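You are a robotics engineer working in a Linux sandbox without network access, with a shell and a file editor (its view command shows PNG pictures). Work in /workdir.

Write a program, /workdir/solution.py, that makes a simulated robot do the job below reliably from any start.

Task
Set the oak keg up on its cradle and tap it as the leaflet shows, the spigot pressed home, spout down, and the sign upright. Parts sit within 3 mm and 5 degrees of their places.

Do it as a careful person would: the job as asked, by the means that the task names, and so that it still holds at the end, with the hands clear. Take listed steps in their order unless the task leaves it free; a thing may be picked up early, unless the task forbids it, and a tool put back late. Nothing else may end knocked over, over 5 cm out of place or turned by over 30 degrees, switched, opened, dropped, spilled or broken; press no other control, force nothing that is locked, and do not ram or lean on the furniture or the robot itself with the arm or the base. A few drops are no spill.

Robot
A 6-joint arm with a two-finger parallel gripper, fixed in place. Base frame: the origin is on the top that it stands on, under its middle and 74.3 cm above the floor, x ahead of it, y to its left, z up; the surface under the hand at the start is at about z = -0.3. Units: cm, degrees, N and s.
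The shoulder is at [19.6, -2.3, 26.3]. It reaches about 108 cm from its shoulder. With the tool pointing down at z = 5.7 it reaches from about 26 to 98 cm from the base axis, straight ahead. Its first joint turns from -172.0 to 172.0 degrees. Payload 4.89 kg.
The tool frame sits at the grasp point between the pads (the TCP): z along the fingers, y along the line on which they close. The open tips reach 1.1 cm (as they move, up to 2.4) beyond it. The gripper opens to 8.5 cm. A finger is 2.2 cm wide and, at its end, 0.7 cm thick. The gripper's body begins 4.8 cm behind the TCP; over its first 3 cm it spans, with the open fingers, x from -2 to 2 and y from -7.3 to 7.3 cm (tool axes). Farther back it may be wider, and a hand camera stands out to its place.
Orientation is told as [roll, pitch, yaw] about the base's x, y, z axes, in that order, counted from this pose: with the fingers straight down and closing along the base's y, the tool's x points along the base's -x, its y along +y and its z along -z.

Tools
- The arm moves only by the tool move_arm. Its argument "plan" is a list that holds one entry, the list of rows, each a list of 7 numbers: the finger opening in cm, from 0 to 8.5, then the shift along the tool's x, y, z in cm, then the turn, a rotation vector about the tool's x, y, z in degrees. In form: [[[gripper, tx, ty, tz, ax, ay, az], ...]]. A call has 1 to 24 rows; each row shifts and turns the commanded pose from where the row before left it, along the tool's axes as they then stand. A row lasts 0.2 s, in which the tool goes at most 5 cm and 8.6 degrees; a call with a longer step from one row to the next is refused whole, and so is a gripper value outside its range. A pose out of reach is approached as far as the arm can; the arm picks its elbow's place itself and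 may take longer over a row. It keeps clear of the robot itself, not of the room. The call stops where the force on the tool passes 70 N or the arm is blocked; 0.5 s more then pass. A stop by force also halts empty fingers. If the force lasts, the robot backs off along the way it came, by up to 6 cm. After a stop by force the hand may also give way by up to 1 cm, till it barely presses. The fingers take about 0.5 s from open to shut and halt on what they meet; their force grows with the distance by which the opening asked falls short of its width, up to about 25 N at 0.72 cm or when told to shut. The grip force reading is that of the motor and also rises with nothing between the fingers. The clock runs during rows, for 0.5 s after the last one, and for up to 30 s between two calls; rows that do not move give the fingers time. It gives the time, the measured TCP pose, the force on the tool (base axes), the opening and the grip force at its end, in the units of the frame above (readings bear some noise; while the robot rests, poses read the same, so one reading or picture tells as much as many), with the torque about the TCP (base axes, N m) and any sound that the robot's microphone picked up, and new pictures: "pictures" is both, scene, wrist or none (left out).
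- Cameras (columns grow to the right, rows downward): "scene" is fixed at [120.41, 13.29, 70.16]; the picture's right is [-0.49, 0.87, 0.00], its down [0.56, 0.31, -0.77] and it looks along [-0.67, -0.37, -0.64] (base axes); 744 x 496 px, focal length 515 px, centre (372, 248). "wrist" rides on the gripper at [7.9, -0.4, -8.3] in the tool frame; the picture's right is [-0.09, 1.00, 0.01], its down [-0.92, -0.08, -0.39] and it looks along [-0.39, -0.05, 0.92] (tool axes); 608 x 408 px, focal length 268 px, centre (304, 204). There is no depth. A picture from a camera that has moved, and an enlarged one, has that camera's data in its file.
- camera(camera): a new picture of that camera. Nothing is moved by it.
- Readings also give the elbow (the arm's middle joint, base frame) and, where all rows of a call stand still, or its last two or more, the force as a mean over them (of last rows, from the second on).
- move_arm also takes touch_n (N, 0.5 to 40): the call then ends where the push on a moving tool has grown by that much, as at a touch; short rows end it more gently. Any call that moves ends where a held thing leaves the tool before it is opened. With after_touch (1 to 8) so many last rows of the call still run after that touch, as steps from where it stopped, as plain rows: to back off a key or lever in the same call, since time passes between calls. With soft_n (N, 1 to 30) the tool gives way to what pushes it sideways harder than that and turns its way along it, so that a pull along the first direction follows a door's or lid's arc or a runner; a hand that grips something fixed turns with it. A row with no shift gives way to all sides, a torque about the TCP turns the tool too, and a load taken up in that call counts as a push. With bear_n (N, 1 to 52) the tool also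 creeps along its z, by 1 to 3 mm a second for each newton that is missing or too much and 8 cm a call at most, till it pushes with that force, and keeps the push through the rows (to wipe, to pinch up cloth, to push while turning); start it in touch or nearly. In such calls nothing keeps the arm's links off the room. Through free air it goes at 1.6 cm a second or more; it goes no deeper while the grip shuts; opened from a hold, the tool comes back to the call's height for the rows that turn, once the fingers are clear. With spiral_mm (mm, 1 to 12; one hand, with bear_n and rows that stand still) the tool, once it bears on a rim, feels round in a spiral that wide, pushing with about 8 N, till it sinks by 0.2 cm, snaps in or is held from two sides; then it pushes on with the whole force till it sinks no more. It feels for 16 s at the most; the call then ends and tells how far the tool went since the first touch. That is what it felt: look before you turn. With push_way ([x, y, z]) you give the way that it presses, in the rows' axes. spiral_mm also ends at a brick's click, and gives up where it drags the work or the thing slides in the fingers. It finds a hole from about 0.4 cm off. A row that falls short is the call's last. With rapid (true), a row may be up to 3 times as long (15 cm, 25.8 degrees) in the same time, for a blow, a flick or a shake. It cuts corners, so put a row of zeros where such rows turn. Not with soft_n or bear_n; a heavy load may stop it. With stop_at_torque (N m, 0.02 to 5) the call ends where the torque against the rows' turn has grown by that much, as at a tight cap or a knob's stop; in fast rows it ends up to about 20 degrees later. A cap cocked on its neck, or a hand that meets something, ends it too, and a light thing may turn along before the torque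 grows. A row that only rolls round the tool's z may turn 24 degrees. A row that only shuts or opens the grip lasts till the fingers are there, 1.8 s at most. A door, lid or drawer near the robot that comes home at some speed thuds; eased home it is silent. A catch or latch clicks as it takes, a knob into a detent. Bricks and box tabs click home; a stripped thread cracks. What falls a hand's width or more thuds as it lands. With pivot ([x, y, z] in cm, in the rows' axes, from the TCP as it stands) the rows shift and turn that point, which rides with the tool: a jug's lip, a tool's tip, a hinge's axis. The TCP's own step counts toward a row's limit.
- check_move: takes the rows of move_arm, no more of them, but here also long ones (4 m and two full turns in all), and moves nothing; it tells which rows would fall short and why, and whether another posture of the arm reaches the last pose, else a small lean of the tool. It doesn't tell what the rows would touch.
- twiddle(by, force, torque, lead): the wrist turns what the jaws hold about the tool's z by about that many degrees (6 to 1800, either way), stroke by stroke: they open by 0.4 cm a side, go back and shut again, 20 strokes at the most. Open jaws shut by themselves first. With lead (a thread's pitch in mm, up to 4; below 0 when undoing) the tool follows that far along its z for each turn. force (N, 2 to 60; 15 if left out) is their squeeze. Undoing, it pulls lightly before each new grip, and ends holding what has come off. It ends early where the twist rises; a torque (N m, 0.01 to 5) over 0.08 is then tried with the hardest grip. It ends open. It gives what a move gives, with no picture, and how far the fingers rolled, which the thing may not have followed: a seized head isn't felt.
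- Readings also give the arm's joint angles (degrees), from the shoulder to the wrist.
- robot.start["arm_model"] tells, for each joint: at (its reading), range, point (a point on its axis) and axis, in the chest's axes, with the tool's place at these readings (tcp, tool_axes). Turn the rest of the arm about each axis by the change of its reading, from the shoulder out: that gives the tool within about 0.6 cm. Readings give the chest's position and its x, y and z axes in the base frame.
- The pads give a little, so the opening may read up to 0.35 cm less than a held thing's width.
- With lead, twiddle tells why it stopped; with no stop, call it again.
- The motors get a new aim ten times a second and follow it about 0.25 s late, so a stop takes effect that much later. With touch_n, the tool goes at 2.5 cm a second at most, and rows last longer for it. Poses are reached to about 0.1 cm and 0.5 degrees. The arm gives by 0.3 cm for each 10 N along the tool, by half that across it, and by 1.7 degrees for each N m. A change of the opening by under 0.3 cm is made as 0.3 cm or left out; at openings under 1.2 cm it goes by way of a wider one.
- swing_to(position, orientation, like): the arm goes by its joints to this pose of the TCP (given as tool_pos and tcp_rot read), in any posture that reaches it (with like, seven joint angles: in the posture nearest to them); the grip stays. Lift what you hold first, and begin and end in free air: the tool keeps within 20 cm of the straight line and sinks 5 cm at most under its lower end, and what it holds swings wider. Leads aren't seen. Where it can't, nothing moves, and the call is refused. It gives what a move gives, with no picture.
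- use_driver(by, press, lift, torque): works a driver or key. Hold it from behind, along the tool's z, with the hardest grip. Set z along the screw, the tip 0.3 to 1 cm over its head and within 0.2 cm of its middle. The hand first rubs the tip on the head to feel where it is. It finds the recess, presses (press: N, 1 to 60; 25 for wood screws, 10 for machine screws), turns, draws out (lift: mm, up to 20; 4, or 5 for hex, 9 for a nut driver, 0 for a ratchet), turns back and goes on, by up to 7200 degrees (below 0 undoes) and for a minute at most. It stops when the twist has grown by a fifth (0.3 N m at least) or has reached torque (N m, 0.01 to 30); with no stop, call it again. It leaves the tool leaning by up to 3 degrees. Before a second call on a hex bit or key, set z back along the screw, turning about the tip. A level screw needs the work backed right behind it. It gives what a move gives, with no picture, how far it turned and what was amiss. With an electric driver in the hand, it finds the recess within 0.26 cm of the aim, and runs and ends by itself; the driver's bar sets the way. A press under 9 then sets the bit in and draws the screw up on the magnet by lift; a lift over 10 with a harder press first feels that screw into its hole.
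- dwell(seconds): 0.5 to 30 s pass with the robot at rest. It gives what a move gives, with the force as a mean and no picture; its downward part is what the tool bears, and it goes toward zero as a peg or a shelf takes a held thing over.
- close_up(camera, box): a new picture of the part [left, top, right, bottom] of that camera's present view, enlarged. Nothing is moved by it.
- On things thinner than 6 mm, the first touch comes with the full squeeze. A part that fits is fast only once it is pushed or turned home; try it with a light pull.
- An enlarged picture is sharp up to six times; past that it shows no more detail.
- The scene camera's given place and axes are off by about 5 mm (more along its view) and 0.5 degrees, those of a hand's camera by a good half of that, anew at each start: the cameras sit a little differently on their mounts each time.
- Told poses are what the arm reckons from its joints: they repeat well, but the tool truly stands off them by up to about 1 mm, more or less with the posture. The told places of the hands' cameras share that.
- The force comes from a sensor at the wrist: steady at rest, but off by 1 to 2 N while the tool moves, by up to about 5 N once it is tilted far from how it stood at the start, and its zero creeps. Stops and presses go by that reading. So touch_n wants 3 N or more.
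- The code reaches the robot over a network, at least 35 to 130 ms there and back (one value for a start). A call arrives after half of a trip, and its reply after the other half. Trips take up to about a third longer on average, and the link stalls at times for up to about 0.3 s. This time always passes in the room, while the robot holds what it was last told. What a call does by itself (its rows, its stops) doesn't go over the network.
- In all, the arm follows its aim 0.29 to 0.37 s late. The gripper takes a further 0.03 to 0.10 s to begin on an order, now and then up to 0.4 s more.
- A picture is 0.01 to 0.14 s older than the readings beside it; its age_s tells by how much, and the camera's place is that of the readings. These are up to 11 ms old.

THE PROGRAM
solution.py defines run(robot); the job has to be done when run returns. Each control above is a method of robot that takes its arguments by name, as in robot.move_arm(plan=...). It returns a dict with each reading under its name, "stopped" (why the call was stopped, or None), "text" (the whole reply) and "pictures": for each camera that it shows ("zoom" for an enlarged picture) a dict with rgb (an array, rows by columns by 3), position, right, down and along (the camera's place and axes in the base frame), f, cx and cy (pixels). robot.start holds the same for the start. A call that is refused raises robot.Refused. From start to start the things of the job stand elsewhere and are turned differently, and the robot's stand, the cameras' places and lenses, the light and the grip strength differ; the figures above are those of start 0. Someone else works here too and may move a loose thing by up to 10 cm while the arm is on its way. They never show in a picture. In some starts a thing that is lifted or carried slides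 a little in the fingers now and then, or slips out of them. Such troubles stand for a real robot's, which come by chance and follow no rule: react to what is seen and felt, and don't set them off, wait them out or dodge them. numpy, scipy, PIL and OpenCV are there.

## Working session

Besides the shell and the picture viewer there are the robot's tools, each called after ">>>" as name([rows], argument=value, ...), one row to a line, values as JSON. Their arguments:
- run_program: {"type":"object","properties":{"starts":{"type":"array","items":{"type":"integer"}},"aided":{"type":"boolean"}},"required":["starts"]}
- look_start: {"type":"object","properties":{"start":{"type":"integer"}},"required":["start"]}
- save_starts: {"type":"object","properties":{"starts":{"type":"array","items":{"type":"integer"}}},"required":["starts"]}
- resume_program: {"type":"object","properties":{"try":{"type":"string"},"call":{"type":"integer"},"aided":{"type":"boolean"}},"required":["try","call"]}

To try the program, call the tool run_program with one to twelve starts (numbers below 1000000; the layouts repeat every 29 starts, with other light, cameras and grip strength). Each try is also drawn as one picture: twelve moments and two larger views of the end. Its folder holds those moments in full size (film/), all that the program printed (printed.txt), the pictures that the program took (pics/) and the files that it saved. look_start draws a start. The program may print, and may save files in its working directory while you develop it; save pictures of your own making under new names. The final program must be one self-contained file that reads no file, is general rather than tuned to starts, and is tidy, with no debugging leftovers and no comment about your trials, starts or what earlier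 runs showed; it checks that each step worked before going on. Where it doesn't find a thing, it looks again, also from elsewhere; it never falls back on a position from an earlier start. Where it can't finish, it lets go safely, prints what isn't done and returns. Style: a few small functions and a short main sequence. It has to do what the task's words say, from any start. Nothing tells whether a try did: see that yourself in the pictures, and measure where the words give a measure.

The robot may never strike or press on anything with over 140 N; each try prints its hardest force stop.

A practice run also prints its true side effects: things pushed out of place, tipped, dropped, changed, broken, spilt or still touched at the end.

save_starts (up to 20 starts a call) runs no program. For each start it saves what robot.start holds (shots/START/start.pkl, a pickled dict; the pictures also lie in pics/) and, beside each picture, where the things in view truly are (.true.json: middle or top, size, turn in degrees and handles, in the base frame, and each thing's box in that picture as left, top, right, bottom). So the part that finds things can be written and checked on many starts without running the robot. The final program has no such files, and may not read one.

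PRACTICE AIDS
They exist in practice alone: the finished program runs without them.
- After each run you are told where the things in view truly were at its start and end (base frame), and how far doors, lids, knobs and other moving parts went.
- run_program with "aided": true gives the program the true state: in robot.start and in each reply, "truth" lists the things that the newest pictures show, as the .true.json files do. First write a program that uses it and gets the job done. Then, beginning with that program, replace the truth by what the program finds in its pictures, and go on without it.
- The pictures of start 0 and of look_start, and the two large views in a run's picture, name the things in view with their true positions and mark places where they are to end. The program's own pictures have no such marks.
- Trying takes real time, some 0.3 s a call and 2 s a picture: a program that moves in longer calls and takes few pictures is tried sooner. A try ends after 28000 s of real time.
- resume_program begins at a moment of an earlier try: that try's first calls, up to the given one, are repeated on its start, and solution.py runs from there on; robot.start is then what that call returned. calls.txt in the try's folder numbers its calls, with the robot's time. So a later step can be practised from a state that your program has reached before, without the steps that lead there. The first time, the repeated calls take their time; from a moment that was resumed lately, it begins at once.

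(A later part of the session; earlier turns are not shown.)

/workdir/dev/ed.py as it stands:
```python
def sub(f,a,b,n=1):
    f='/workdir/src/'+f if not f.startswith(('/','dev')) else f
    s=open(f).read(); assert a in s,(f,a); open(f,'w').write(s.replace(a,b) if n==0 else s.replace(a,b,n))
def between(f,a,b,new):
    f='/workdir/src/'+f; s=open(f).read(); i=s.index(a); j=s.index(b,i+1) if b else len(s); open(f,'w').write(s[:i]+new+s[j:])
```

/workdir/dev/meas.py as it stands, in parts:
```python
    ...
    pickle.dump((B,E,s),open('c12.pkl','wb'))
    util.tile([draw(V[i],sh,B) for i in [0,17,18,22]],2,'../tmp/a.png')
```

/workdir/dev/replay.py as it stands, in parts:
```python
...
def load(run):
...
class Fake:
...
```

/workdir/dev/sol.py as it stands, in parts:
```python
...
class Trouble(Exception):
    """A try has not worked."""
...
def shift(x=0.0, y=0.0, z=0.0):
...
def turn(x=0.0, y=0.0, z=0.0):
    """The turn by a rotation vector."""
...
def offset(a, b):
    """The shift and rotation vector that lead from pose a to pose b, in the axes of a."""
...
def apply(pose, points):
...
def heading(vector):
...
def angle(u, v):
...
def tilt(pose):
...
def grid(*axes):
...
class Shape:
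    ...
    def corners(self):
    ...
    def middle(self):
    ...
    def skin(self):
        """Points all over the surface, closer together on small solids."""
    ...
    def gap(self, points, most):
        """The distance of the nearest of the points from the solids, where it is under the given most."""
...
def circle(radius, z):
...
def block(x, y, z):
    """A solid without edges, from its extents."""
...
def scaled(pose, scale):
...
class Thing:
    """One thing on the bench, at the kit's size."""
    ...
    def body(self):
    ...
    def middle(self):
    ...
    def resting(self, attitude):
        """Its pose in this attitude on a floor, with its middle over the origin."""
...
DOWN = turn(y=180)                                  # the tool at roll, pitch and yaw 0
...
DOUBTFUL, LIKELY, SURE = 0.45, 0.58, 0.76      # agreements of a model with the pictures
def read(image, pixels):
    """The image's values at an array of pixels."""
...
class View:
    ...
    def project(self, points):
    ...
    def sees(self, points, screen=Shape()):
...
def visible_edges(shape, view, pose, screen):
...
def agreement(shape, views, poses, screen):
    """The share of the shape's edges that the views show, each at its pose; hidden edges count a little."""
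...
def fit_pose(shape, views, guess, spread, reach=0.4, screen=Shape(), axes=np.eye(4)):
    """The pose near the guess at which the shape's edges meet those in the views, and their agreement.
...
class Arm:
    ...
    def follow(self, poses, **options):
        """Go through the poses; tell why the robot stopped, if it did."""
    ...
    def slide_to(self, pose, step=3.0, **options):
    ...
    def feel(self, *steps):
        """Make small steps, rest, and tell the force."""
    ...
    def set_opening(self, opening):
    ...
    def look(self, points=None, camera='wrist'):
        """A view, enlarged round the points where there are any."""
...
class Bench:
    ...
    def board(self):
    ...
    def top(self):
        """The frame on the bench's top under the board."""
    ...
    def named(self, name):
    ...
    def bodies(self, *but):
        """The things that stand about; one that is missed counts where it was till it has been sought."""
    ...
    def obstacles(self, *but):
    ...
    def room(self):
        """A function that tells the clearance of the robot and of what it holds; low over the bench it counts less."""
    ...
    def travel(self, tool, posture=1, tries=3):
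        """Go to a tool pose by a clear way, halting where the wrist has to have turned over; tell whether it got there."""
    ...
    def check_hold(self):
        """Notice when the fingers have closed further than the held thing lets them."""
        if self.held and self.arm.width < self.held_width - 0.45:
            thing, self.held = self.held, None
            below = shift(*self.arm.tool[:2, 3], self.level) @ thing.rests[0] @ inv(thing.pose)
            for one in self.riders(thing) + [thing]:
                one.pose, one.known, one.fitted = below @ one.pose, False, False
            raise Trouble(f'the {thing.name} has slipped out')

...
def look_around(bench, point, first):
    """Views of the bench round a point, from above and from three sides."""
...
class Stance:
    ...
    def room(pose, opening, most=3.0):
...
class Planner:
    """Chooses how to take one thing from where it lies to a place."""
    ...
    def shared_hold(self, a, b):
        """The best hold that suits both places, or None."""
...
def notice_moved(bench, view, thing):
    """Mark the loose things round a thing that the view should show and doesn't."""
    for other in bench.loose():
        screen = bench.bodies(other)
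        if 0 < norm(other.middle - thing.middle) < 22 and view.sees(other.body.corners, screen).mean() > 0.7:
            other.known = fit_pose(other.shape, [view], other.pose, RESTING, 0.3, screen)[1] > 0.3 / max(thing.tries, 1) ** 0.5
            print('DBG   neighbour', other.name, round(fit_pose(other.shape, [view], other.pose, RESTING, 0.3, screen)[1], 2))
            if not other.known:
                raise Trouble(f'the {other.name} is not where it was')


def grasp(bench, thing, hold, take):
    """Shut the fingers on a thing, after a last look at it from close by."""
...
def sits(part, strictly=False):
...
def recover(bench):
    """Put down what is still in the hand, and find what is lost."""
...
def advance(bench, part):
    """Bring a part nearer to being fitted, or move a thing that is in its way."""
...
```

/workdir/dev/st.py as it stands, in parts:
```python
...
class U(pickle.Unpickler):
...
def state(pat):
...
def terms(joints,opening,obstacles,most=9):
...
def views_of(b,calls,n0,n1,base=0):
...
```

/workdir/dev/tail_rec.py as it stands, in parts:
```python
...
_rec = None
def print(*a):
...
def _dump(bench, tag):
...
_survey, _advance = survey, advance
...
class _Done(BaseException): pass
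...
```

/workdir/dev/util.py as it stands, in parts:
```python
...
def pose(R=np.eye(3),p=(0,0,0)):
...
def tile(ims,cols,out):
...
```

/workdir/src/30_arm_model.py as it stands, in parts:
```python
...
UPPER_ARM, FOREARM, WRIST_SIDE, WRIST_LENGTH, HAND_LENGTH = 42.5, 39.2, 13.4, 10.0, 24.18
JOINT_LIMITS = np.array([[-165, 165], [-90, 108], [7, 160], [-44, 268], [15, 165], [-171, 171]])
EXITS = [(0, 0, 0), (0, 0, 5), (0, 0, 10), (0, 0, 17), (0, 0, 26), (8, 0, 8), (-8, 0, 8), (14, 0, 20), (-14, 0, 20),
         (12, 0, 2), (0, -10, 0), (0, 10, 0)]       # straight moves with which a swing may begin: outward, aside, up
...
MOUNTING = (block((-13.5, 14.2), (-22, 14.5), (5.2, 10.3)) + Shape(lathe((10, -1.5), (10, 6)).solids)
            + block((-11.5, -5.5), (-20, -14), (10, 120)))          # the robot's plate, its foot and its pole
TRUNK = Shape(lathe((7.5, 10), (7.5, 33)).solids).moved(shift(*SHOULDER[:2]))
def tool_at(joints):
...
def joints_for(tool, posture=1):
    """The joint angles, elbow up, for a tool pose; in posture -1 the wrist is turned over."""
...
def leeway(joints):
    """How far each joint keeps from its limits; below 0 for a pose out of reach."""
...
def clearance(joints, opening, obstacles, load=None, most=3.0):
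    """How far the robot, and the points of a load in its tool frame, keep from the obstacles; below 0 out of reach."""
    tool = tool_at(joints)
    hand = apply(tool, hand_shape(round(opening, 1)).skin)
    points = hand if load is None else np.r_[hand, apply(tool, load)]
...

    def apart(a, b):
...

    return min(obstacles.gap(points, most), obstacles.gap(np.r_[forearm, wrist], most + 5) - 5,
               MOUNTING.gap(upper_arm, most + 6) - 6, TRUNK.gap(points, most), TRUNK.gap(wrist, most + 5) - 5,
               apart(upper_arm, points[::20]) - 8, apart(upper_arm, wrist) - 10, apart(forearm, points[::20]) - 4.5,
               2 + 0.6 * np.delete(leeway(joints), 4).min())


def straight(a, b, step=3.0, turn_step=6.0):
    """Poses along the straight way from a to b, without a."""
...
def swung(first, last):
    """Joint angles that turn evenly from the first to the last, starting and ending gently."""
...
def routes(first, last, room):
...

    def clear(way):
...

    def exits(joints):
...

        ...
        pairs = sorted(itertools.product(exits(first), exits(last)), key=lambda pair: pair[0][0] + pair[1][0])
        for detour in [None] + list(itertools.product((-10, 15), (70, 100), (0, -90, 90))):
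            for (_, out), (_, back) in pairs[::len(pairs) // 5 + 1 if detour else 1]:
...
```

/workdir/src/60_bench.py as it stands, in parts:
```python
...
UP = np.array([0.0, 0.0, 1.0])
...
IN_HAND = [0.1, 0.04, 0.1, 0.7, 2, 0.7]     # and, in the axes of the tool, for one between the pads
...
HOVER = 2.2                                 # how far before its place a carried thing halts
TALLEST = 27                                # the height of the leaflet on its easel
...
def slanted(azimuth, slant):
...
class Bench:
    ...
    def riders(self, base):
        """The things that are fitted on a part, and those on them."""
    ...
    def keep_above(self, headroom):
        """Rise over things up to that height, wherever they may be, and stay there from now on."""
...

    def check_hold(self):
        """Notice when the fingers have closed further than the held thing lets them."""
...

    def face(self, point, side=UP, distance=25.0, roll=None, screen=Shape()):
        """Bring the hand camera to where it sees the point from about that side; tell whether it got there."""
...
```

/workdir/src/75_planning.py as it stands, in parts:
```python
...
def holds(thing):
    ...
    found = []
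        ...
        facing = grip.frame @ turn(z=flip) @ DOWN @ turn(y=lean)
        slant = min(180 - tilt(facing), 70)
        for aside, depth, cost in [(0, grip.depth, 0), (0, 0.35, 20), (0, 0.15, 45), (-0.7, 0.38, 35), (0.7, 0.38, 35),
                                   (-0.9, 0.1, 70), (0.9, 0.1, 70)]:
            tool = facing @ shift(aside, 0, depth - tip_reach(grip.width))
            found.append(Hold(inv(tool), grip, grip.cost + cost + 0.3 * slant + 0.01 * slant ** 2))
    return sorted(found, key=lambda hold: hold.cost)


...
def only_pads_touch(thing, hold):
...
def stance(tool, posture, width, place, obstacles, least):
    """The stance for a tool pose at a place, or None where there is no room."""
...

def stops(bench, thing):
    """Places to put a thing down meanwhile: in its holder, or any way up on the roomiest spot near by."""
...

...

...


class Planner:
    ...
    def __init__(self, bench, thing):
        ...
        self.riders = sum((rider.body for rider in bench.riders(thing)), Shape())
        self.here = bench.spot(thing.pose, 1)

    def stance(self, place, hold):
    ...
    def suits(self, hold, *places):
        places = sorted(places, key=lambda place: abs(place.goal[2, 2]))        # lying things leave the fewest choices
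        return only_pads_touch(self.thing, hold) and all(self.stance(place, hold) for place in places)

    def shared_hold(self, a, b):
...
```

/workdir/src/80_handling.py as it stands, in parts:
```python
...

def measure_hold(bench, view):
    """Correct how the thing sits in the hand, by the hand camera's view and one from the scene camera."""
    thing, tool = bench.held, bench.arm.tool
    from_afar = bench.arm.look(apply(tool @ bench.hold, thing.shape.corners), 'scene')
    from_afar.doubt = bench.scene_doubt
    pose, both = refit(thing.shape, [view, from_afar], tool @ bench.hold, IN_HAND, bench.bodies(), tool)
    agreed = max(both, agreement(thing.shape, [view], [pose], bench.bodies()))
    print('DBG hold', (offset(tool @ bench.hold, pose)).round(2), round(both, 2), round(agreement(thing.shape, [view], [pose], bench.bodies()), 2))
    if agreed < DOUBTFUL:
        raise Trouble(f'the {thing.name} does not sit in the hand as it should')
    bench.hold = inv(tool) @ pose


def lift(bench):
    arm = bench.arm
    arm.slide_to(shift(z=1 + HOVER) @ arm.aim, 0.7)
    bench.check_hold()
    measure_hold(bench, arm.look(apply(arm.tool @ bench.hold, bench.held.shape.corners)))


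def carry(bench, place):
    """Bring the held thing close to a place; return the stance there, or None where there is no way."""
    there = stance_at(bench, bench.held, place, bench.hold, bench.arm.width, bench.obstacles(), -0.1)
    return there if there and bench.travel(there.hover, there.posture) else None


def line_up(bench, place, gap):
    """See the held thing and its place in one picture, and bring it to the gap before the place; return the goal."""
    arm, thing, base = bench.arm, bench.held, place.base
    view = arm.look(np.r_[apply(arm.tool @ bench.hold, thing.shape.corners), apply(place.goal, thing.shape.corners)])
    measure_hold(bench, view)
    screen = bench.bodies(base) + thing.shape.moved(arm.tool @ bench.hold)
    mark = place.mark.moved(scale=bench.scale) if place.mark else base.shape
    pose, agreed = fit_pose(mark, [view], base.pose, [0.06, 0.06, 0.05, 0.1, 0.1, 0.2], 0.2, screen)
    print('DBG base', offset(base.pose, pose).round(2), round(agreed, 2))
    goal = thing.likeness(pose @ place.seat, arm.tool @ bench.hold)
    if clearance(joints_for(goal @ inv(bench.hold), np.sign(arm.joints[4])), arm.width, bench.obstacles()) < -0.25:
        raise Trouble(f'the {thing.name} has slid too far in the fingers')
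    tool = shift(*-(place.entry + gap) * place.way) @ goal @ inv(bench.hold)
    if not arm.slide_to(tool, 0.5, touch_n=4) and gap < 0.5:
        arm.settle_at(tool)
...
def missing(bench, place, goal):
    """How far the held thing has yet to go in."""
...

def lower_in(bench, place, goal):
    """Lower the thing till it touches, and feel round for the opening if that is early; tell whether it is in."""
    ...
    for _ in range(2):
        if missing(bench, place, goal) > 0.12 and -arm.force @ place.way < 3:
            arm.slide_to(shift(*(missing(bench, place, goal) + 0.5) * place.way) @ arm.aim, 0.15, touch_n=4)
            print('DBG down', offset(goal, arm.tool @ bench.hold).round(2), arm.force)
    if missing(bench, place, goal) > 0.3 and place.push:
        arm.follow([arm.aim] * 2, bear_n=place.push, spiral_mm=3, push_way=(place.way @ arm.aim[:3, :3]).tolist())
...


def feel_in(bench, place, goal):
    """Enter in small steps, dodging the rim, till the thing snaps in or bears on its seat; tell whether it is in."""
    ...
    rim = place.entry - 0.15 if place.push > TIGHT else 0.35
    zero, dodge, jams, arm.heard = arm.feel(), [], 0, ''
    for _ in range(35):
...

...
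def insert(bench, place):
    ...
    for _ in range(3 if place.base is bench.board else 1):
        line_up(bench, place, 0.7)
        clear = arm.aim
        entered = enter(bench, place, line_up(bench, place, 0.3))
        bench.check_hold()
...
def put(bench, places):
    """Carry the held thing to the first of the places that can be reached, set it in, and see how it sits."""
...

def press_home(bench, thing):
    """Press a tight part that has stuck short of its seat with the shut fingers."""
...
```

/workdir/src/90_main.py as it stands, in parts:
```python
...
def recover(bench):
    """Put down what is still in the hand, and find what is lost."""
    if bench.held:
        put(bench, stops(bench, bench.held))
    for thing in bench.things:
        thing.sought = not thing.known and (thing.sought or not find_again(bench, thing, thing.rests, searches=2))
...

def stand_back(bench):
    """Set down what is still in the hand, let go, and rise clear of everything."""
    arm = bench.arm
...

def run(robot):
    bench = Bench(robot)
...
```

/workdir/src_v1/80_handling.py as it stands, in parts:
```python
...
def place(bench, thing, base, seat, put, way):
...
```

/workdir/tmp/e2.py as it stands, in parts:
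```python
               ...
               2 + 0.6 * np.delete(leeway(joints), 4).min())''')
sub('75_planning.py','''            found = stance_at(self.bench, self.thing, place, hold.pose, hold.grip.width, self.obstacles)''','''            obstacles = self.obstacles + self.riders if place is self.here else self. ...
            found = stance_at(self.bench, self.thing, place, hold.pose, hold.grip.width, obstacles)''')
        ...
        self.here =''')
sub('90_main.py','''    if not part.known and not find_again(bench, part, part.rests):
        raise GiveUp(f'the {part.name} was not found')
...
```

```bash
cd /workdir && cat dev/meas.py | head -40; cat > tmp/h3.py <<'E'
from st import *
import util
from meas import draw
b=state('022_start3/state_422*'); st,calls=load('022_start3')
F=Fake('022_start3'); F.n=422; b.arm.robot=F
h=b.named('handle')[0]
_r=sol.refit; ims=[]; rec=[]
def refit(shape,views,guess,spread,screen,axes=np.eye(4)):
    out=_r(shape,views,guess,spread,screen,axes)
    rec.append((shape,views,guess,spread,screen,axes))
    f=fit_pose(shape,views,guess,spread,0.35,screen,axes)
    print('  first',offset(guess,f[0]),f[1],'at guess',[round(agreement(shape,[v],[guess],screen),2) for v in views],'at fit',[round(agreement(shape,[v],[out[0]],screen),2) for v in views])
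    for v in views:
        im=v.rgb.copy()
        for p,c in (guess,(0,255,0)),(out[0],(255,0,255)):
            for u in v.project(apply(p,visible_edges(shape,v,p,screen)[:,:3])): cv2.circle(im,tuple(u.astype(int)),1,c,-1)
        ims.append(cv2.resize(im,(608,408)))
    return out
sol.refit=refit
try: advance(b,h)
except Exception as e: print(repr(e))
util.tile(ims[:4],2,'tmp/a.png')
E
./P tmp/h3.py 2>&1 | grep -v step | head -20
```

```text
import util,pickle,sys
from sol_old import *
from scipy.optimize import least_squares
from scipy.spatial import cKDTree
def mkview(p,E=np.eye(4)): return View(p,E,hand_shape(8.5).moved(p['T']))
def draw(view,shape,pose,im=None,col=(0,255,255),screen=Shape(),k=1):
    im=cv2.resize(view.rgb,None,fx=k,fy=k) if im is None else im
    M=inv(view.pose)@pose;e=visible_edges(shape,view,M,screen)
    for u in view.pixels(apply(M,e[:,:3])): cv2.circle(im,(int((u[0]*k-.5)*16),int((u[1]*k-.5)*16)),8,col,-1,cv2.LINE_AA,4)
    return im
def refine(make,p0,views,pose,free,s,reaches=(.2,.12,.08,.05),jit=.03):
    names=list(p0);x0=np.array(list(p0.values()),float);n=len(x0);free=np.array(free,float)
    x=np.r_[x0,np.zeros(6+3*len(views))]
    def Ms(x): return [inv(v.pose)@shift(*x[n+6+3*i:n+9+3*i])@pose@nudge(x[n:n+6]*free)@np.diag([s,s,s,1]) for i,v in enumerate(views)]
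    cache={}
    for reach in reaches:
        sh=make(**dict(zip(names,x[:n])));G=[];M0=Ms(x)
        for v,M in zip(views,M0):
            e=visible_edges(sh,v,M,Shape());px,nr,zm=v.trace(e,M);d,st=v.nearest_edges(px,nr,np.maximum(reach*zm,1.5));k=st>3
            G.append((e[k],(px+d[:,None]*nr)[k],nr[k],zm[k]))
        def res(x):
            key=(reach,x[:n].tobytes())
            if key not in cache:
                sh=make(**dict(zip(names,x[:n])));sh=Shape([],sh.edges,sh.rings);o=[]
                for M,g in zip(M0,G):
                    e=sh.outline(inv(M)[:3,3]);o.append(e[cKDTree(e).query(g[0])[1]])
                cache[key]=o
            r=[((v.pixels(apply(M,e[:,:3]))-g[1])*g[2]).sum(1)/np.hypot(.3,.008*g[3]) for v,M,g,e in zip(views,Ms(x),G,cache[key])]
            return np.concatenate(r),np.r_[(x[:n]-x0)/.15,x[n:n+6]*.1,x[n+6:]/jit*3]
        r,pr=res(x);J=[];Jp=[]
        for k in range(len(x)):
            y=x.copy();y[k]+=1e-4;a,b=res(y);J.append((a-r)*1e4);Jp.append((b-pr)*1e4)
        J=np.array(J).T;Jp=np.array(Jp).T;st=np.zeros(len(x));J[np.abs(J)>400]=0
        for _ in range(8):
            w=1/(1+((r+J@st)/(reach*35))**2)**2
            H=(J.T*w)@J+Jp.T@Jp;st=-np.linalg.solve(H,(J.T*w)@r+Jp.T@pr)
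        x=x+st
    sd=np.sqrt(np.diag(inv(H)))
    print(', '.join(f'{k}={v:.3f}'+('?' if e>.02 else '') for k,v,e in zip(names,x,sd)),'| pose',x[n:n+6]*free,'med',np.median(abs(r+J@st)).round(2),'jit',abs(x[n+6:]).max().round(3))
    return make(**dict(zip(names,x[:n]))).moved(scale=s),pose@nudge(x[n:n+6]*free)
  first [ 0.012  0.014  0.02   0.063  0.012 -0.189] 0.9107142857142857 at guess [np.float64(0.91)] at fit [np.float64(0.91)]
DBG before handle [ 0.01  0.01  0.02  0.06  0.01 -0.19] 0.91 lean 30 cost 38 12
DBG grip 3.15 3.18 [1.45 0.43 4.23] None
  first [ 0.006  0.138  0.311  4.791  0.009 -0.342] 0.8103841750828912 at guess [np.float64(0.87), np.float64(0.74)] at fit [np.float64(0.89), np.float64(0.23)]
DBG hold [ 0.01  0.14  0.31  4.79  0.01 -0.34] 0.81 0.89
  first [ 0.012 -0.018  0.556  0.477  0.063  0.038] 0.7787309607767238 at guess [np.float64(0.87), np.float64(0.0)] at fit [np.float64(0.88), np.float64(0.2)]
DBG hold [ 0.01 -0.02  0.56  0.48  0.06  0.04] 0.78 0.88
DBG base [ 0.08 -0.04  0.04  0.01  0.01 -0.01] 0.7
DBG over [ 0.03 -0.01  2.45  0.3   0.12 -0.09] [-1.6  0.4  3.8]
  first [0.    0.042 0.036 0.08  0.045 0.126] 0.6993610771289795 at guess [np.float64(0.84), np.float64(0.0)] at fit [np.float64(0.86), np.float64(0.0)]
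DBG hold [0.   0.04 0.04 0.08 0.05 0.13] 0.7 0.86
DBG base [ 0.07 -0.03  0.01  0.   -0.   -0.07] 0.71
DBG over [0.01 0.04 2.02 0.08 0.15 0.19] [-4.2  1.4  5. ]
DBG   register [-0.    0.   -0.    0.    0.    0.01] 0.54
DBG   register [ 0.03 -0.01  0.02  0.    0.   -0.07] 0.8
DBG   also keg [ 0.07 -0.39 -0.04 -1.84 -0.6  -0.02] 0.41
DBG   also spigot [-0.1   0.02 -0.07  1.52 -1.12  0.53] 0.22
  first [  0.886  -0.11   -0.036   0.24  -11.443   7.592] 0.31792643266359155 at guess [np.float64(0.13), np.float64(0.16)] at fit [np.float64(0.23), np.float64(0.38)]
DBG   seen handle [  0.89  -0.11  -0.04   0.24 -11.44   7.59] 0.32
DBG inspected handle [-0.09  0.27 -0.41 -0.02  0.31  0.  ]
```

View /workdir/tmp/a.png

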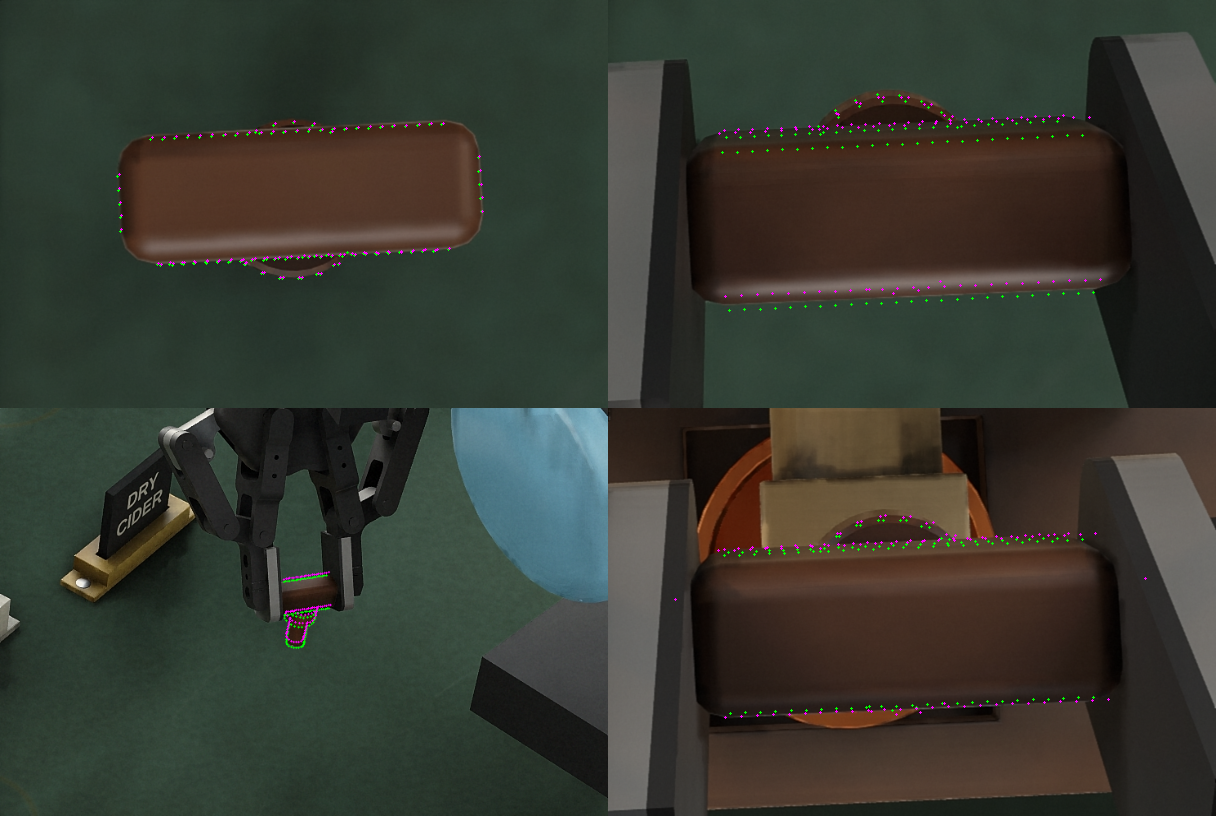

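```bash
cd /workdir && cat > tmp/col.py <<'E'
from st import *
import util,re
rows=[]
for run in '021_start1 021_start2 022_start3 022_start4 022_start5 022_start6 022_start8 022_start9 021_start10'.split():
    fs=sorted(glob.glob(f'/workdir/runs/{run}/state_*'),key=lambda f:int(f.split('_')[-2])); n1=int(fs[0].split('_')[-2])
    b=U(open(fs[0],'rb')).load(); st,calls=load(run); V=views_of(b,calls,20,n1); out=[]; ims=[]
    for t in b.things:
        if t.name in('leaflet','chock') : continue
        if t.pose is None: ims.append(np.zeros((100,100,3),np.uint8)); continue
        C=[]; best=(0,None)
        P=t.body.skin[::max(1,len(t.body.skin)//200)]; P=t.middle+(P-t.middle)*0.85
        if t.name=='board': P=apply(t.pose,grid(np.linspace(-9,9,10),np.linspace(-13,8,10),[0]).reshape(-1,3))
        sc=b.bodies(t)
        for v in V:
            s=v.sees(P,sc)
            if s.mean()>.5:
                c=np.log(read(v.rgb.astype(np.float32),v.project(P[s])[None])[0]+5); C.append(np.median(np.c_[c[:,0]-c[:,1],c[:,2]-c[:,1],c[:,1]],0))
                z=v.focal/norm(v.pose[:3,3]-t.middle)
                if z>best[0] and s.mean()>.7: best=(z,v)
        C=np.array(C); 
        if t.name in('board','handle','peg','bung','spigot'): out.append(f'{t.name[:3]} {C.mean(0)[0]:.2f}±{C.std(0)[0]:.2f} {C.mean(0)[1]:.2f}±{C.std(0)[1]:.2f} {C.mean(0)[2]:.1f}')
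        z,v=best; ims.append(cv2.resize(cv2.getRectSubPix(v.rgb,(int(2.4*z*t.shape.radius),)*2,tuple(v.project(t.middle))),(100,100),interpolation=cv2.INTER_AREA) if v else np.zeros((100,100,3),np.uint8))
    print(run[4:],' | '.join(out)); rows+=ims
util.tile(rows,len(ims),'tmp/a.png')
E
./P tmp/col.py
```

```text
start1 boa 0.17±0.02 -0.48±0.09 4.7 | spi 0.09±0.02 -0.33±0.08 5.2 | bun 0.28±0.05 -0.30±0.10 4.3 | peg 0.09±0.02 -0.26±0.07 5.0 | han 0.28±0.04 -0.25±0.08 4.1
start2 boa 0.25±0.03 -0.27±0.07 4.6 | spi 0.11±0.02 -0.31±0.04 5.3 | bun 0.43±0.02 -0.23±0.05 4.4 | peg 0.13±0.03 -0.28±0.06 5.0 | han 0.23±0.04 -0.20±0.05 4.3
start3 boa 0.19±0.04 -0.19±0.03 4.2 | spi 0.12±0.04 -0.29±0.02 5.0 | bun 0.37±0.09 -0.38±0.13 4.1 | peg 0.15±0.05 -0.39±0.05 4.5 | han 0.30±0.06 -0.25±0.05 4.0
start4 boa 0.21±0.03 -0.20±0.06 4.1 | spi 0.11±0.02 -0.41±0.05 4.8 | bun 0.51±0.06 -0.35±0.13 4.2 | peg 0.16±0.03 -0.39±0.08 4.6 | han 0.29±0.03 -0.25±0.08 3.9
start5 boa 0.16±0.04 -0.18±0.02 4.5 | spi 0.02±0.05 -0.34±0.03 5.0 | bun 0.43±0.05 -0.32±0.06 4.6 | peg 0.04±0.04 -0.47±0.09 4.7 | han 0.21±0.03 -0.17±0.03 4.0
start6 boa 0.28±0.06 -0.34±0.06 4.6 | spi 0.09±0.05 -0.49±0.08 5.1 | bun 0.40±0.07 -0.28±0.05 4.4 | peg 0.12±0.05 -0.36±0.05 5.0 | han 0.27±0.04 -0.40±0.07 4.6
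start8 boa 0.28±0.02 -0.34±0.05 4.5 | spi 0.11±0.04 -0.31±0.03 5.3 | bun 0.31±0.02 -0.43±0.09 4.9 | peg 0.08±0.03 -0.36±0.03 5.0 | han 0.22±0.02 -0.18±0.02 4.3
start9 boa 0.19±0.02 -0.28±0.04 4.7 | spi 0.14±0.05 -0.33±0.05 5.3 | bun 0.42±0.04 -0.23±0.07 4.5 | peg 0.09±0.02 -0.31±0.06 5.1 | han 0.28±0.04 -0.32±0.05 4.2
start10 boa 0.31±0.03 -0.28±0.04 4.2 | spi 0.13±0.03 -0.33±0.04 5.0 | bun 0.40±0.07 -0.37±0.08 4.2 | peg 0.13±0.03 -0.28±0.04 4.7 | han 0.28±0.05 -0.21±0.02 3.8
```

View /workdir/tmp/a.png

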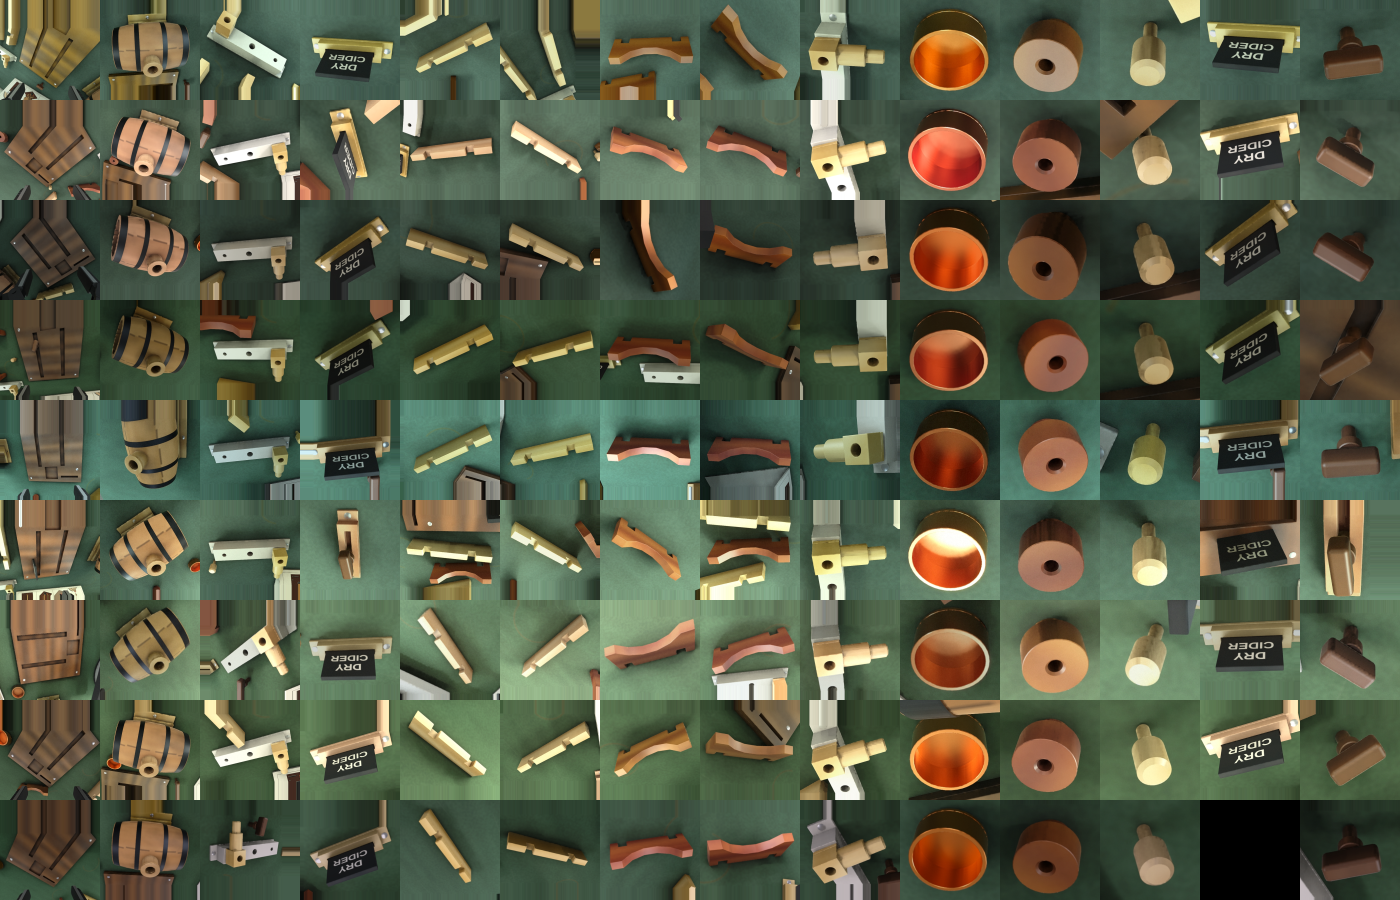

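```bash
cd /workdir && for d in runs/0*; do [ -f $d/log.txt ] && grep -H "slipped out\|not where it was\|did not get" $d/log.txt | sed 's/runs.//; s/.log.txt//; s/the //; s/has slipped out/SLIP/; s/is not where it was/moved/' | head -6 | awk -F: '{if(NR==1)printf "%s:",$1; printf " %s;",$2} END{if(NR)print ""}'; done; ls runs | tr '\n' ' '; df -h /workdir | tail -1
```

```text
013_start7: [387] bung moved;
015_start7: [373] bung moved;
016_start7: [373] bung moved; [460] peg moved;
019_start0: [170] bung moved; [377] dish SLIP;
020_start0: [165] bung moved; [338] saddle SLIP;
020_start10: [300] dish SLIP; [339] fingers did not get the dish;
021_start10: [266] rail SLIP; [486] dish SLIP; [764] fingers did not get the spigot; [854] handle moved;
022_start3: [287] dish moved; [723] handle moved;
022_start4: [182] handle SLIP; [756] rail SLIP; [904] dish moved;
022_start5: [316] keg SLIP; [363] keg SLIP;
022_start6: [440] handle moved; [452] handle moved; [467] handle SLIP; [636] handle SLIP; [794] handle SLIP;
022_start9: [441] bung SLIP;
002_start0 003_start1 004_start7 005_start12 006_start12 007_start12 008_start0 008_start5 009_start1 009_start10 009_start2 009_start3 009_start4 009_start6 009_start7 009_start8 009_start9 010_start7 011_start7 012_start7 013_start7 014_start7 015_start7 016_start7 017_start8 019_start0 019_start8 020_start0 020_start10 020_start8 021_start1 021_start10 021_start2 021_start8 022_start3 022_start4 022_start5 022_start6 022_start8 022_start9 023_start4 024_start6 025_start4 026_start6 027_start6 028_start6 /dev/vda        252G  6.0G   76G   8% /
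```

```bash
cd /workdir && grep -h "STOP" runs/02[0-2]*/log.txt | grep -v "sank\|left the tool" | cut -c1-200 | sort -k3 | awk '{k=$0; gsub(/[0-9.]+/,"",k); if(!(k in s)){s[k]=1; print}}' | head; ./L 022_start4 | grep -n "STOP" | grep -v "sank" | cut -c1-150 | head -12
```

```text
[746]   STOP stopped in row 2: the force on the tool passed its limit at 70 N (the readings are from after the stop); the commanded pose is now the measured one
31:[182] STOP stopped in row 5: the held thing left the tool; the commanded pose is now the measured one
358:[746] STOP stopped in row 2: the force on the tool passed its limit at 70 N (the readings are from after the stop); the commanded pose is no
368:[756] STOP stopped in row 2: the held thing left the tool; the commanded pose is now the measured one
```

```bash
cd /workdir && ./L 022_start4 | sed -n 345,362p | cut -c1-130; ./P dev/calls.py 022_start4 740 747 | cut -c1-190
```

```text
[733] over [-0.08 0.02 1.32 -0.04 1.64 0.33] [-1. -0.8 0.2]
[734] down [-0.16 0.05 1.3 -0.14 2.34 0.28] [-1.1 -0.7 0.7]
[735] down [-0.16 0.05 1.3 -0.14 2.34 0.28] [-1.2 -0.8 1.1]
[736] STOP stopped in row 2: it sank and bears again, or is held from two sides; the commanded pose is now the measured one
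[736] spiral [0.02 -0.37 0.59 -0.92 2.42 2.76] [-2.42 -0.66 7.42]
[739] hold [0.18 -0.08 0.02 -1.26 -2.33 3.65] 0.81 0.76
[739] base [0.01 -0.02 0.01 0.15 0.04 -0.01] 0.62
[740] over [-0.04 0.03 1.49 0.06 0.1 0.02] [-1.2 -0.8 0.9]
[742] hold [-0.45 0.06 0.04 0.54 6.04 -0.1] 0.83 0.78
[742] base [-0. -0.02 0.01 0.1 0.08 -0.04] 0.55
[743] over [-0.36 0.11 1.58 0.49 5.19 -0.04] [-1.1 -1.1 1.7]
[744] down [-0.37 0.11 1.58 0.49 5.19 -0.04] [-1.4 -1. 1.1]
[745] down [-0.39 0.11 1.58 0.5 5.29 -0.04] [-1.5 -0.9 0.8]
[746] STOP stopped in row 2: the force on the tool passed its limit at 70 N (the readings are from after the stop); the commanded 
[746] spiral [-0.41 0.4 1.37 0.5 5.7 2.5] [-2.13 -1.06 7.97]
[749] hold [0.08 0.11 -0.08 1.8 -0.6 -1.49] 0.82 0.77
[749] base [-0.01 -0.03 0.05 0.16 0.08 -0.07] 0.59
[750] over [-0.05 0.05 1.58 0.3 0.15 -0.11] [-0.8 -1.3 1.2]
740 move_arm 3 {'touch_n': 4} [-33.  25. 135. 175. 107.  52.] [48.98, -20.38, 8.09] F [-1.2, -0.8, 0.9] w 1.33  
743 move_arm 2 {'touch_n': 4} [-32.  26. 135. 176. 108.  52.] [49.01, -20.4, 8.13] F [-1.1, -1.1, 1.7] w 1.33 stopped in row 2: the force on the tool changed by as much a 
744 move_arm 14 {'touch_n': 4} [-32.  26. 135. 176. 108.  52.] [49.01, -20.39, 8.13] F [-1.4, -1.0, 1.1] w 1.33 stopped in row 3: the force on the tool changed by as much a 
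745 move_arm 14 {'touch_n': 4} [-32.  26. 135. 176. 108.  52.] [49.01, -20.39, 8.13] F [-1.5, -0.9, 0.8] w 1.33 stopped in row 3: the force on the tool changed by as much a 
746 move_arm 2 {'bear_n': 10, 'spiral_mm': 3} [-33.  26. 135. 177. 107.  49.] [49.27, -20.38, 7.92] F [-1.1, -0.6, 1.3] w 1.33 stopped in row 2: the force on the tool passed its limit at  
747 move_arm 4 {} [-33.  23. 135. 173. 108.  52.] [48.93, -20.41, 9.56] F [-1.0, -0.7, 0.2] w 1.33  
```

```bash
cd /workdir && cp -r src src_v4 && cat > tmp/e.py <<'E'
from ed import *
# routes: low detours first, the hand keeps its pitch
between('30_arm_model.py',"    for ample in 2.5, 1.2, 0.5:",None,'''    for ample, detours in itertools.product((2.5, 1.2, 0.5), [DETOURS]):
        pairs = sorted(itertools.product(exits(first), exits(last)), key=lambda pair: pair[0][0] + pair[1][0])
        for detour in [None] + list(itertools.product(detours, (0, -90, 90))):
            for (_, out), (_, back) in pairs[::len(pairs) // 5 + 1 if detour else 1]:
                by = [by_way_of((out[-1] + back[-1]) / 2, *detour)] if detour else []
                swing = [joints for a, b in itertools.pairwise([out[-1], *by, back[-1]]) for joints in swung(a, b)]
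                if clear(swing[::5]) and clear(swing):
                    yield out + out[-1:] + swing + back[-1:] + back[::-1] + [last]
''')
E
cat > tmp/d.py <<'E'
from st import *
for u,e in [(15,100),(0,115),(30,75),(-10,100),(15,70),(-10,70),(45,55)]:
    print(u,e,tool_at([0,u,e,u+e,90,0])[:3,3])
b=state('022_start5/state_303*'); F=Fake('022_start5'); F.n=303; b.arm.robot=F
_r=sol.routes
def routes(first,last,room):
    if b.held:
        print(first,last,room(first),room(last),tool_at(first)[:3,3],tool_at(last)[:3,3])
        for up in 10,17,26:
            a=joints_for(shift(-14,0,up)@tool_at(first)); c=joints_for(shift(z=up)@tool_at(last))
            print(up,np.round([room(j) for j in swung(a,c)],1))
            j=min(swung(a,c),key=room); print(j,tool_at(j)[:3,3],terms(j,3.7,b.obstacles()))
        print([ (e,round(min(room(joints_for(p)) for p in straight(tool_at(first),shift(*e)@tool_at(first))[-1:]),1)) for e in EXITS])
        print(b.named('leaflet')[0].middle)
        raise SystemExit
    return _r(first,last,room)
sol.routes=routes
advance(b,b.named('keg')[0])
E
./P tmp/d.py
```

```text
15 100 [62.53 13.4  26.61]
0 115 [51.53 13.4  28.05]
30 75 [75.11 13.4  28.78]
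-10 100 [47.82 13.4  43.97]
15 70 [66.05 13.4  46.59]
-10 70 [42.57 13.4  63.57]
45 55 [84.66 13.4  25.37]
DBG before keg [ 0.02  0.02  0.07  0.02  0.09 -0.01] 0.94 lean 30 cost 34 0
DBG grip 3.69 3.85 [ 0.64 -1.01  0.88] None
DBG hold [ 0.01  0.04  0.01  0.27  0.24 -0.11] 0.86 0.9
[-22.79  74.69  21.03 125.87  86.31  -9.17] [ -3.92  48.72  96.63  73.98 155.27 -94.26] 1.7454060084588896 1.5959999999999992 [104.69 -25.25  17.77] [ 53.14 -11.81   9.38]
10 [ 3.   3.   3.   0.9  0.6  0.6 -0.4 -0.1 -0.4 -0.2 -0.3  0.1  1.1  2.   2.   2.   1.6  1.3  1.1  1.1  1.3  1.6  2.1  2.7  2.9  3.   3.   3.   3. ]
[-21.81  42.59  72.77 122.72 100.03 -30.87] [ 81.04 -20.13  18.46] {}
17 [3.  3.  3.  3.  3.  3.  3.  3.  3.  3.  3.  3.  3.  3.  2.6 2.  1.6 1.3 1.1 1.1 1.3 1.6 2.1 2.7 3.  3.  3.  3.  3. ]
[-11.59  35.1   82.87  80.34 131.59 -67.09] [ 60.26 -13.83  22.26] {'fh': 1.11}
26 [3.  3.  3.  3.  3.  3.  3.  3.  3.  3.  3.  3.  3.  3.  2.6 2.  1.6 1.3 1.1 1.1 1.3 1.6 2.1 2.7 3.  3.  3.  3.  3. ]
[-11.59  30.54  75.66  68.57 131.59 -67.09] [ 60.44 -13.87  31.54] {'fh': 1.11}
[((0, 0, 0), np.float64(1.7)), ((0, 0, 5), np.float64(2.8)), ((0, 0, 10), np.float64(-2.2)), ((0, 0, 17), np.float64(-2.2)), ((0, 0, 26), np.float64(-2.2)), ((8, 0, 8), np.float64(-2.2)), ((-8, 0, 8), 3.0), ((14, 0, 20), np.float64(-2.2)), ((-14, 0, 20), 3.0), ((12, 0, 2), np.float64(-2.2)), ((0, -10, 0), np.float64(-2.2)), ((0, 10, 0), np.float64(1.9))]
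[ 81.73 -57.63  11.68]
```

```bash
cd /workdir && cat > tmp/e.py <<'E'
from ed import *
f='30_arm_model.py'
sub(f,'''    return min(obstacles.gap(points, most), obstacles.gap(np.r_[forearm, wrist], most + 5) - 5,
               MOUNTING.gap(upper_arm, most + 6) - 6, TRUNK.gap(points, most), TRUNK.gap(wrist, most + 5) - 5,
               apart(upper_arm, points[::20]) - 8, apart(upper_arm, wrist) - 10, apart(forearm, points[::20]) - 4.5,
               2 + 0.6 * np.delete(leeway(joints), 4).min())
''','''    return min(obstacles.gap(points, most), obstacles.gap(np.r_[forearm, wrist], most + 5) - 5,
               MOUNTING.gap(upper_arm, most + 6) - 6, TRUNK.gap(points, most), TRUNK.gap(wrist, most + 5) - 5,
               apart(upper_arm, points[::20]) - 8, apart(upper_arm, wrist) - 10,
               2.5 * (apart(forearm, points[::20]) - 4.5), 2 + 0.6 * np.delete(leeway(joints), 4).min())
''')
sub(f,"list(itertools.product((-10, 15), (70, 100), (0, -90, 90)))","list(itertools.product((15, -10), (100, 70), (0, -90, 90)))")
sub(f,"JOINT_LIMITS =","HAND_CAMERA = (7.9, 0, -8.3)\nJOINT_LIMITS =")
f='75_planning.py'
sub(f,'''        slant = min(180 - tilt(facing), 70)
''','''        slant = min(180 - tilt(facing), 70)
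        end_on = max(30 - angle(facing[:3, :3] @ HAND_CAMERA, UP), 0)       # the camera should see the thing's foot
''')
sub(f,"0.01 * slant ** 2))","0.01 * slant ** 2 + 2 * end_on))")
sub(f,'''def stops(bench, thing):''','''def righting(thing):
    """The moves that roll a fallen keg upright on the bench; the fingers cannot hold it out sideways."""
    if thing.name != 'keg' or tilt(thing.pose) < 25:
        return []
    spot = shift(*thing.middle[:2], thing.body.corners[:, 2].min())
    axis = slanted(heading(thing.pose[:3, 2]) - 90, 90)
    return [spot @ thing.resting(turn(*axis * by) @ scaled(thing.pose, 0)) @ inv(thing.pose)
            for by in np.linspace(0, tilt(thing.pose), 24)]


def stops(bench, thing):''')
sub(f,'''        self.here = bench.spot(thing.pose, 1)
''','''        self.here, self.righting = bench.spot(thing.pose, 1), righting(thing)[::-3]
''')
sub(f,'''        return only_pads_touch(self.thing, hold) and all(self.stance(place, hold) for place in places)
''','''        if not only_pads_touch(self.thing, hold) or not all(self.stance(place, hold) for place in places):
            return False
        takes = [self.stance(place, hold) for place in places if place is self.here]
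        return all(clearance(joints_for(roll @ take.tool, take.posture), hold.grip.width, self.obstacles) > 0
                   for take in takes for roll in self.righting)
''')
f='60_bench.py'
between(f,"    def check_hold(self):","    def face(",'''    def lose_held(self):
        """Count the held thing as lost: where it was taken, if the hand is still there, or else under the hand."""
        thing, self.held = self.held, None
        held = self.arm.tool @ self.hold
        below = shift(*held[:2, 3], self.level) @ thing.rests[0]
        fall = np.eye(4) if norm((held - thing.pose)[:2, 3]) < 2 else below @ inv(thing.pose)
        for one in self.riders(thing) + [thing]:
            one.pose, one.known, one.fitted = fall @ one.pose, False, False

    def check_hold(self):
        """Notice when the fingers have closed further than the held thing lets them."""
        thing = self.held
        if thing and self.arm.width < self.held_width - 0.45:
            self.lose_held()
            raise Trouble(f'the {thing.name} has slipped out')

''')
f='80_handling.py'
between(f,"def measure_hold(","def carry(",'''def measure_hold(bench, view):
    """Correct how the thing sits in the hand, by the hand camera's view and one from the scene camera;
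    tell whether they show it there."""
    thing, tool, screen = bench.held, bench.arm.tool, bench.bodies()
    guess = tool @ bench.hold
    from_afar = bench.arm.look(apply(guess, thing.shape.corners), 'scene')
    from_afar.doubt = bench.scene_doubt
    pose, both = refit(thing.shape, [view, from_afar], guess, IN_HAND, screen, tool)
    before, after = (agreement(thing.shape, [view], [one], screen) for one in (guess, pose))
    print('DBG hold', (offset(guess, pose)).round(2), round(before, 2), round(both, 2), round(after, 2))
    if (pose - guess)[2, 3] > 0.15 and after < before + 0.08:       # nothing slides upward by itself
        return before > DOUBTFUL
    if max(both, after) > DOUBTFUL:
        bench.hold = inv(tool) @ pose
    return max(both, after) > DOUBTFUL


def let_down(bench):
    """Lower the held thing onto whatever is under it, let go and draw back."""
    arm = bench.arm
    arm.slide_to(shift(z=bench.level - arm.aim[2, 3]) @ arm.aim, 0.3, touch_n=4)
    arm.set_opening(arm.width + 1.5)
    bench.lose_held()
    arm.slide_to(arm.aim @ shift(z=-5), 0.5, touch_n=6)


def work_loose(bench):
    """Begin to lift a thing with a round shank, and twist it to and fro for as long as it sticks."""
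    arm, pivot = bench.arm, shift(*bench.held.middle)
    zero = arm.feel()
    for _ in range(8):
        if all((zero - arm.feel(0.22 * UP))[2] < 7 for _ in range(2)):
            return
        print('DBG stuck', arm.force - zero)
        arm.follow([pivot @ turn(z=25 * np.sin(a)) @ inv(pivot) @ arm.aim for a in np.linspace(0, 2 * np.pi, 22)])
        bench.check_hold()


def lift(bench):
    arm, thing = bench.arm, bench.held
    if thing.name in ('handle', 'peg'):
        work_loose(bench)
    arm.follow([roll @ arm.aim for roll in righting(thing)])
    arm.slide_to(shift(z=1 + HOVER) @ arm.aim, 0.7)
    bench.check_hold()
    if not measure_hold(bench, arm.look(apply(arm.tool @ bench.hold, thing.shape.corners))):
        let_down(bench)
        raise Trouble(f'the {thing.name} did not sit in the hand as it should')


''')
sub(f,'''    measure_hold(bench, view)
    screen''','''    if not measure_hold(bench, view):
        raise Trouble(f'the {thing.name} does not sit in the hand as it should')
    screen''')
sub(f,"def lower_in(bench, place, goal):","def lower_in(bench, place, goal, zero):")
sub(f,"-arm.force @ place.way < 3:","(zero - arm.force) @ place.way < 3:")
sub(f,"    if missing(bench, place, goal) > 0.3 and place.push:","    if 0.3 < missing(bench, place, goal) < place.entry + 0.35 and place.push:")
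sub(f,"def feel_in(bench, place, goal):","def feel_in(bench, place, goal, zero):")
sub(f,"    zero, dodge, jams, arm.heard = arm.feel(), [], 0, ''","    dodge, jams, arm.heard = [], 0, ''")
sub(f,'''        line_up(bench, place, 0.7)
        clear = arm.aim
        entered = enter(bench, place, line_up(bench, place, 0.3))''','''        zero = arm.feel()
        line_up(bench, place, 0.7)
        clear = arm.aim
        entered = enter(bench, place, line_up(bench, place, 0.3), zero)''')
sub(f,'''def press_home(''','''def free_hand(bench):
    """Put what is still in the hand on a free spot, or else straight down."""
    if bench.held:
        with suppress(Trouble):
            put(bench, stops(bench, bench.held))
    if bench.held:
        let_down(bench)


def press_home(''')
f='90_main.py'
sub(f,'''    if bench.held:
        put(bench, stops(bench, bench.held))
    for thing''','''    free_hand(bench)
    for thing''')
between(f,"def stand_back(","def run(",'')
sub(f,"    stand_back(bench)\n","    free_hand(bench)\n    with suppress(Trouble):\n        bench.keep_above(TALLEST)\n")
E
./P tmp/e.py && ./build.sh && ls runs/022_start9 runs/021_start2 runs/022_start8 runs/021_start1 | grep state | tr '\n' ' '
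```

```text
state_262_rail.pkl state_293_rail.pkl state_323_saddle.pkl state_353_saddle.pkl state_385_dish.pkl state_415_keg.pkl state_444_spigot.pkl state_489_handle.pkl state_534_bung.pkl state_584_peg.pkl state_640_sign.pkl state_158_rail.pkl state_188_rail.pkl state_219_saddle.pkl state_248_saddle.pkl state_277_dish.pkl state_309_dish.pkl state_338_keg.pkl state_366_spigot.pkl state_411_handle.pkl state_455_bung.pkl state_506_peg.pkl state_562_sign.pkl state_158_rail.pkl state_188_rail.pkl state_216_saddle.pkl state_244_saddle.pkl state_276_saddle.pkl state_306_dish.pkl state_334_keg.pkl state_362_spigot.pkl state_412_handle.pkl state_456_bung.pkl state_504_peg.pkl state_555_sign.pkl state_160_rail.pkl state_192_rail.pkl state_222_saddle.pkl state_252_saddle.pkl state_283_dish.pkl state_312_keg.pkl state_340_spigot.pkl state_386_handle.pkl state_430_bung.pkl state_535_bung.pkl state_583_peg.pkl state_634_sign.pkl 
```

```bash
cd /workdir && cat > dev/p_drops.py <<'E'
# dataset of drops: fit k parts, drop the others near the board and photograph them
def assemble(bench, parts):
    rng = np.random.default_rng(int(abs(bench.board.pose[0, 3]) * 100)); arm = bench.arm
    k = int(rng.choice([0, 0, 1, 2, 3, 6]))
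    for part in parts[:k]:
        for _ in range(3):
            try:
                recover(bench); _advance(bench, part); part.fitted = sits(part)
                if part.fitted: break
            except Trouble as t: print(t)
    for i, part in list(enumerate(parts))[k:]:
        if part.name == 'keg' or not part.known: continue
        try:
            pl = Planner(bench, part); hold = pl.shared_hold(pl.here, pl.here)
            if not hold: print('no hold', part.name); continue
            grasp(bench, part, hold, pl.stance(pl.here, hold)); lift(bench)
            arm.slide_to(shift(z=6) @ arm.aim)
            for _ in range(20):
                p = apply(bench.top, [rng.uniform(-16, 16), rng.uniform(-18, 14), rng.uniform(12, 22)])
                tool = shift(*p) @ turn(z=rng.uniform(-180, 180)) @ DOWN @ turn(*rng.normal(0, 10, 2))
                if leeway(joints_for(tool)).min() > 5 and bench.room()(joints_for(tool)) > 2 and bench.travel(tool): break
            arm.set_opening(8.5)
        except Trouble as t:
            print(t)
            if 'slipped' not in str(t): continue
        bench.held = None; part.known = False; part.sought = True; p = arm.tool[:3, 3]
        arm.follow([arm.aim] * 10); bench.keep_above(8)
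        for t in bench.things: t.views = []
        _dump(bench, f'drop{bench.things.index(part)}'); n0 = _rec.n
        look_around(bench, p, heading(-bench.top[:3, 1])); bench.headroom = 0
        print('DBG DROP', part.name, bench.things.index(part), n0, _rec.n, *p.round(1))
        T = arm.robot.camera(camera='wrist').get('truth') or []
        T = T if isinstance(T, list) else sum([v['things'] if isinstance(v, dict) else v for v in T.values()], [])
        T = [t for t in T if t['name'].endswith(part.name)]
        if T:
            c = min((np.array(t['centre']) for t in T), key=lambda c: norm((c - p)[:2]) + 50 * any(norm(o.middle - c) < .7 for o in bench.things if o.known))
            g = Thing('chock', 1.0, shift(*c[:2], c[2] - 1)); g.shape = block(*[(-part.shape.radius * .7, part.shape.radius * .7)] * 2, (0, 3)); g.name = 'ghost'; bench.things.append(g)
    raise _Done()
E
echo '{"patch":"/workdir/dev/p_drops.py"}' > dev/cfg.json
```

```text
(no output)
```

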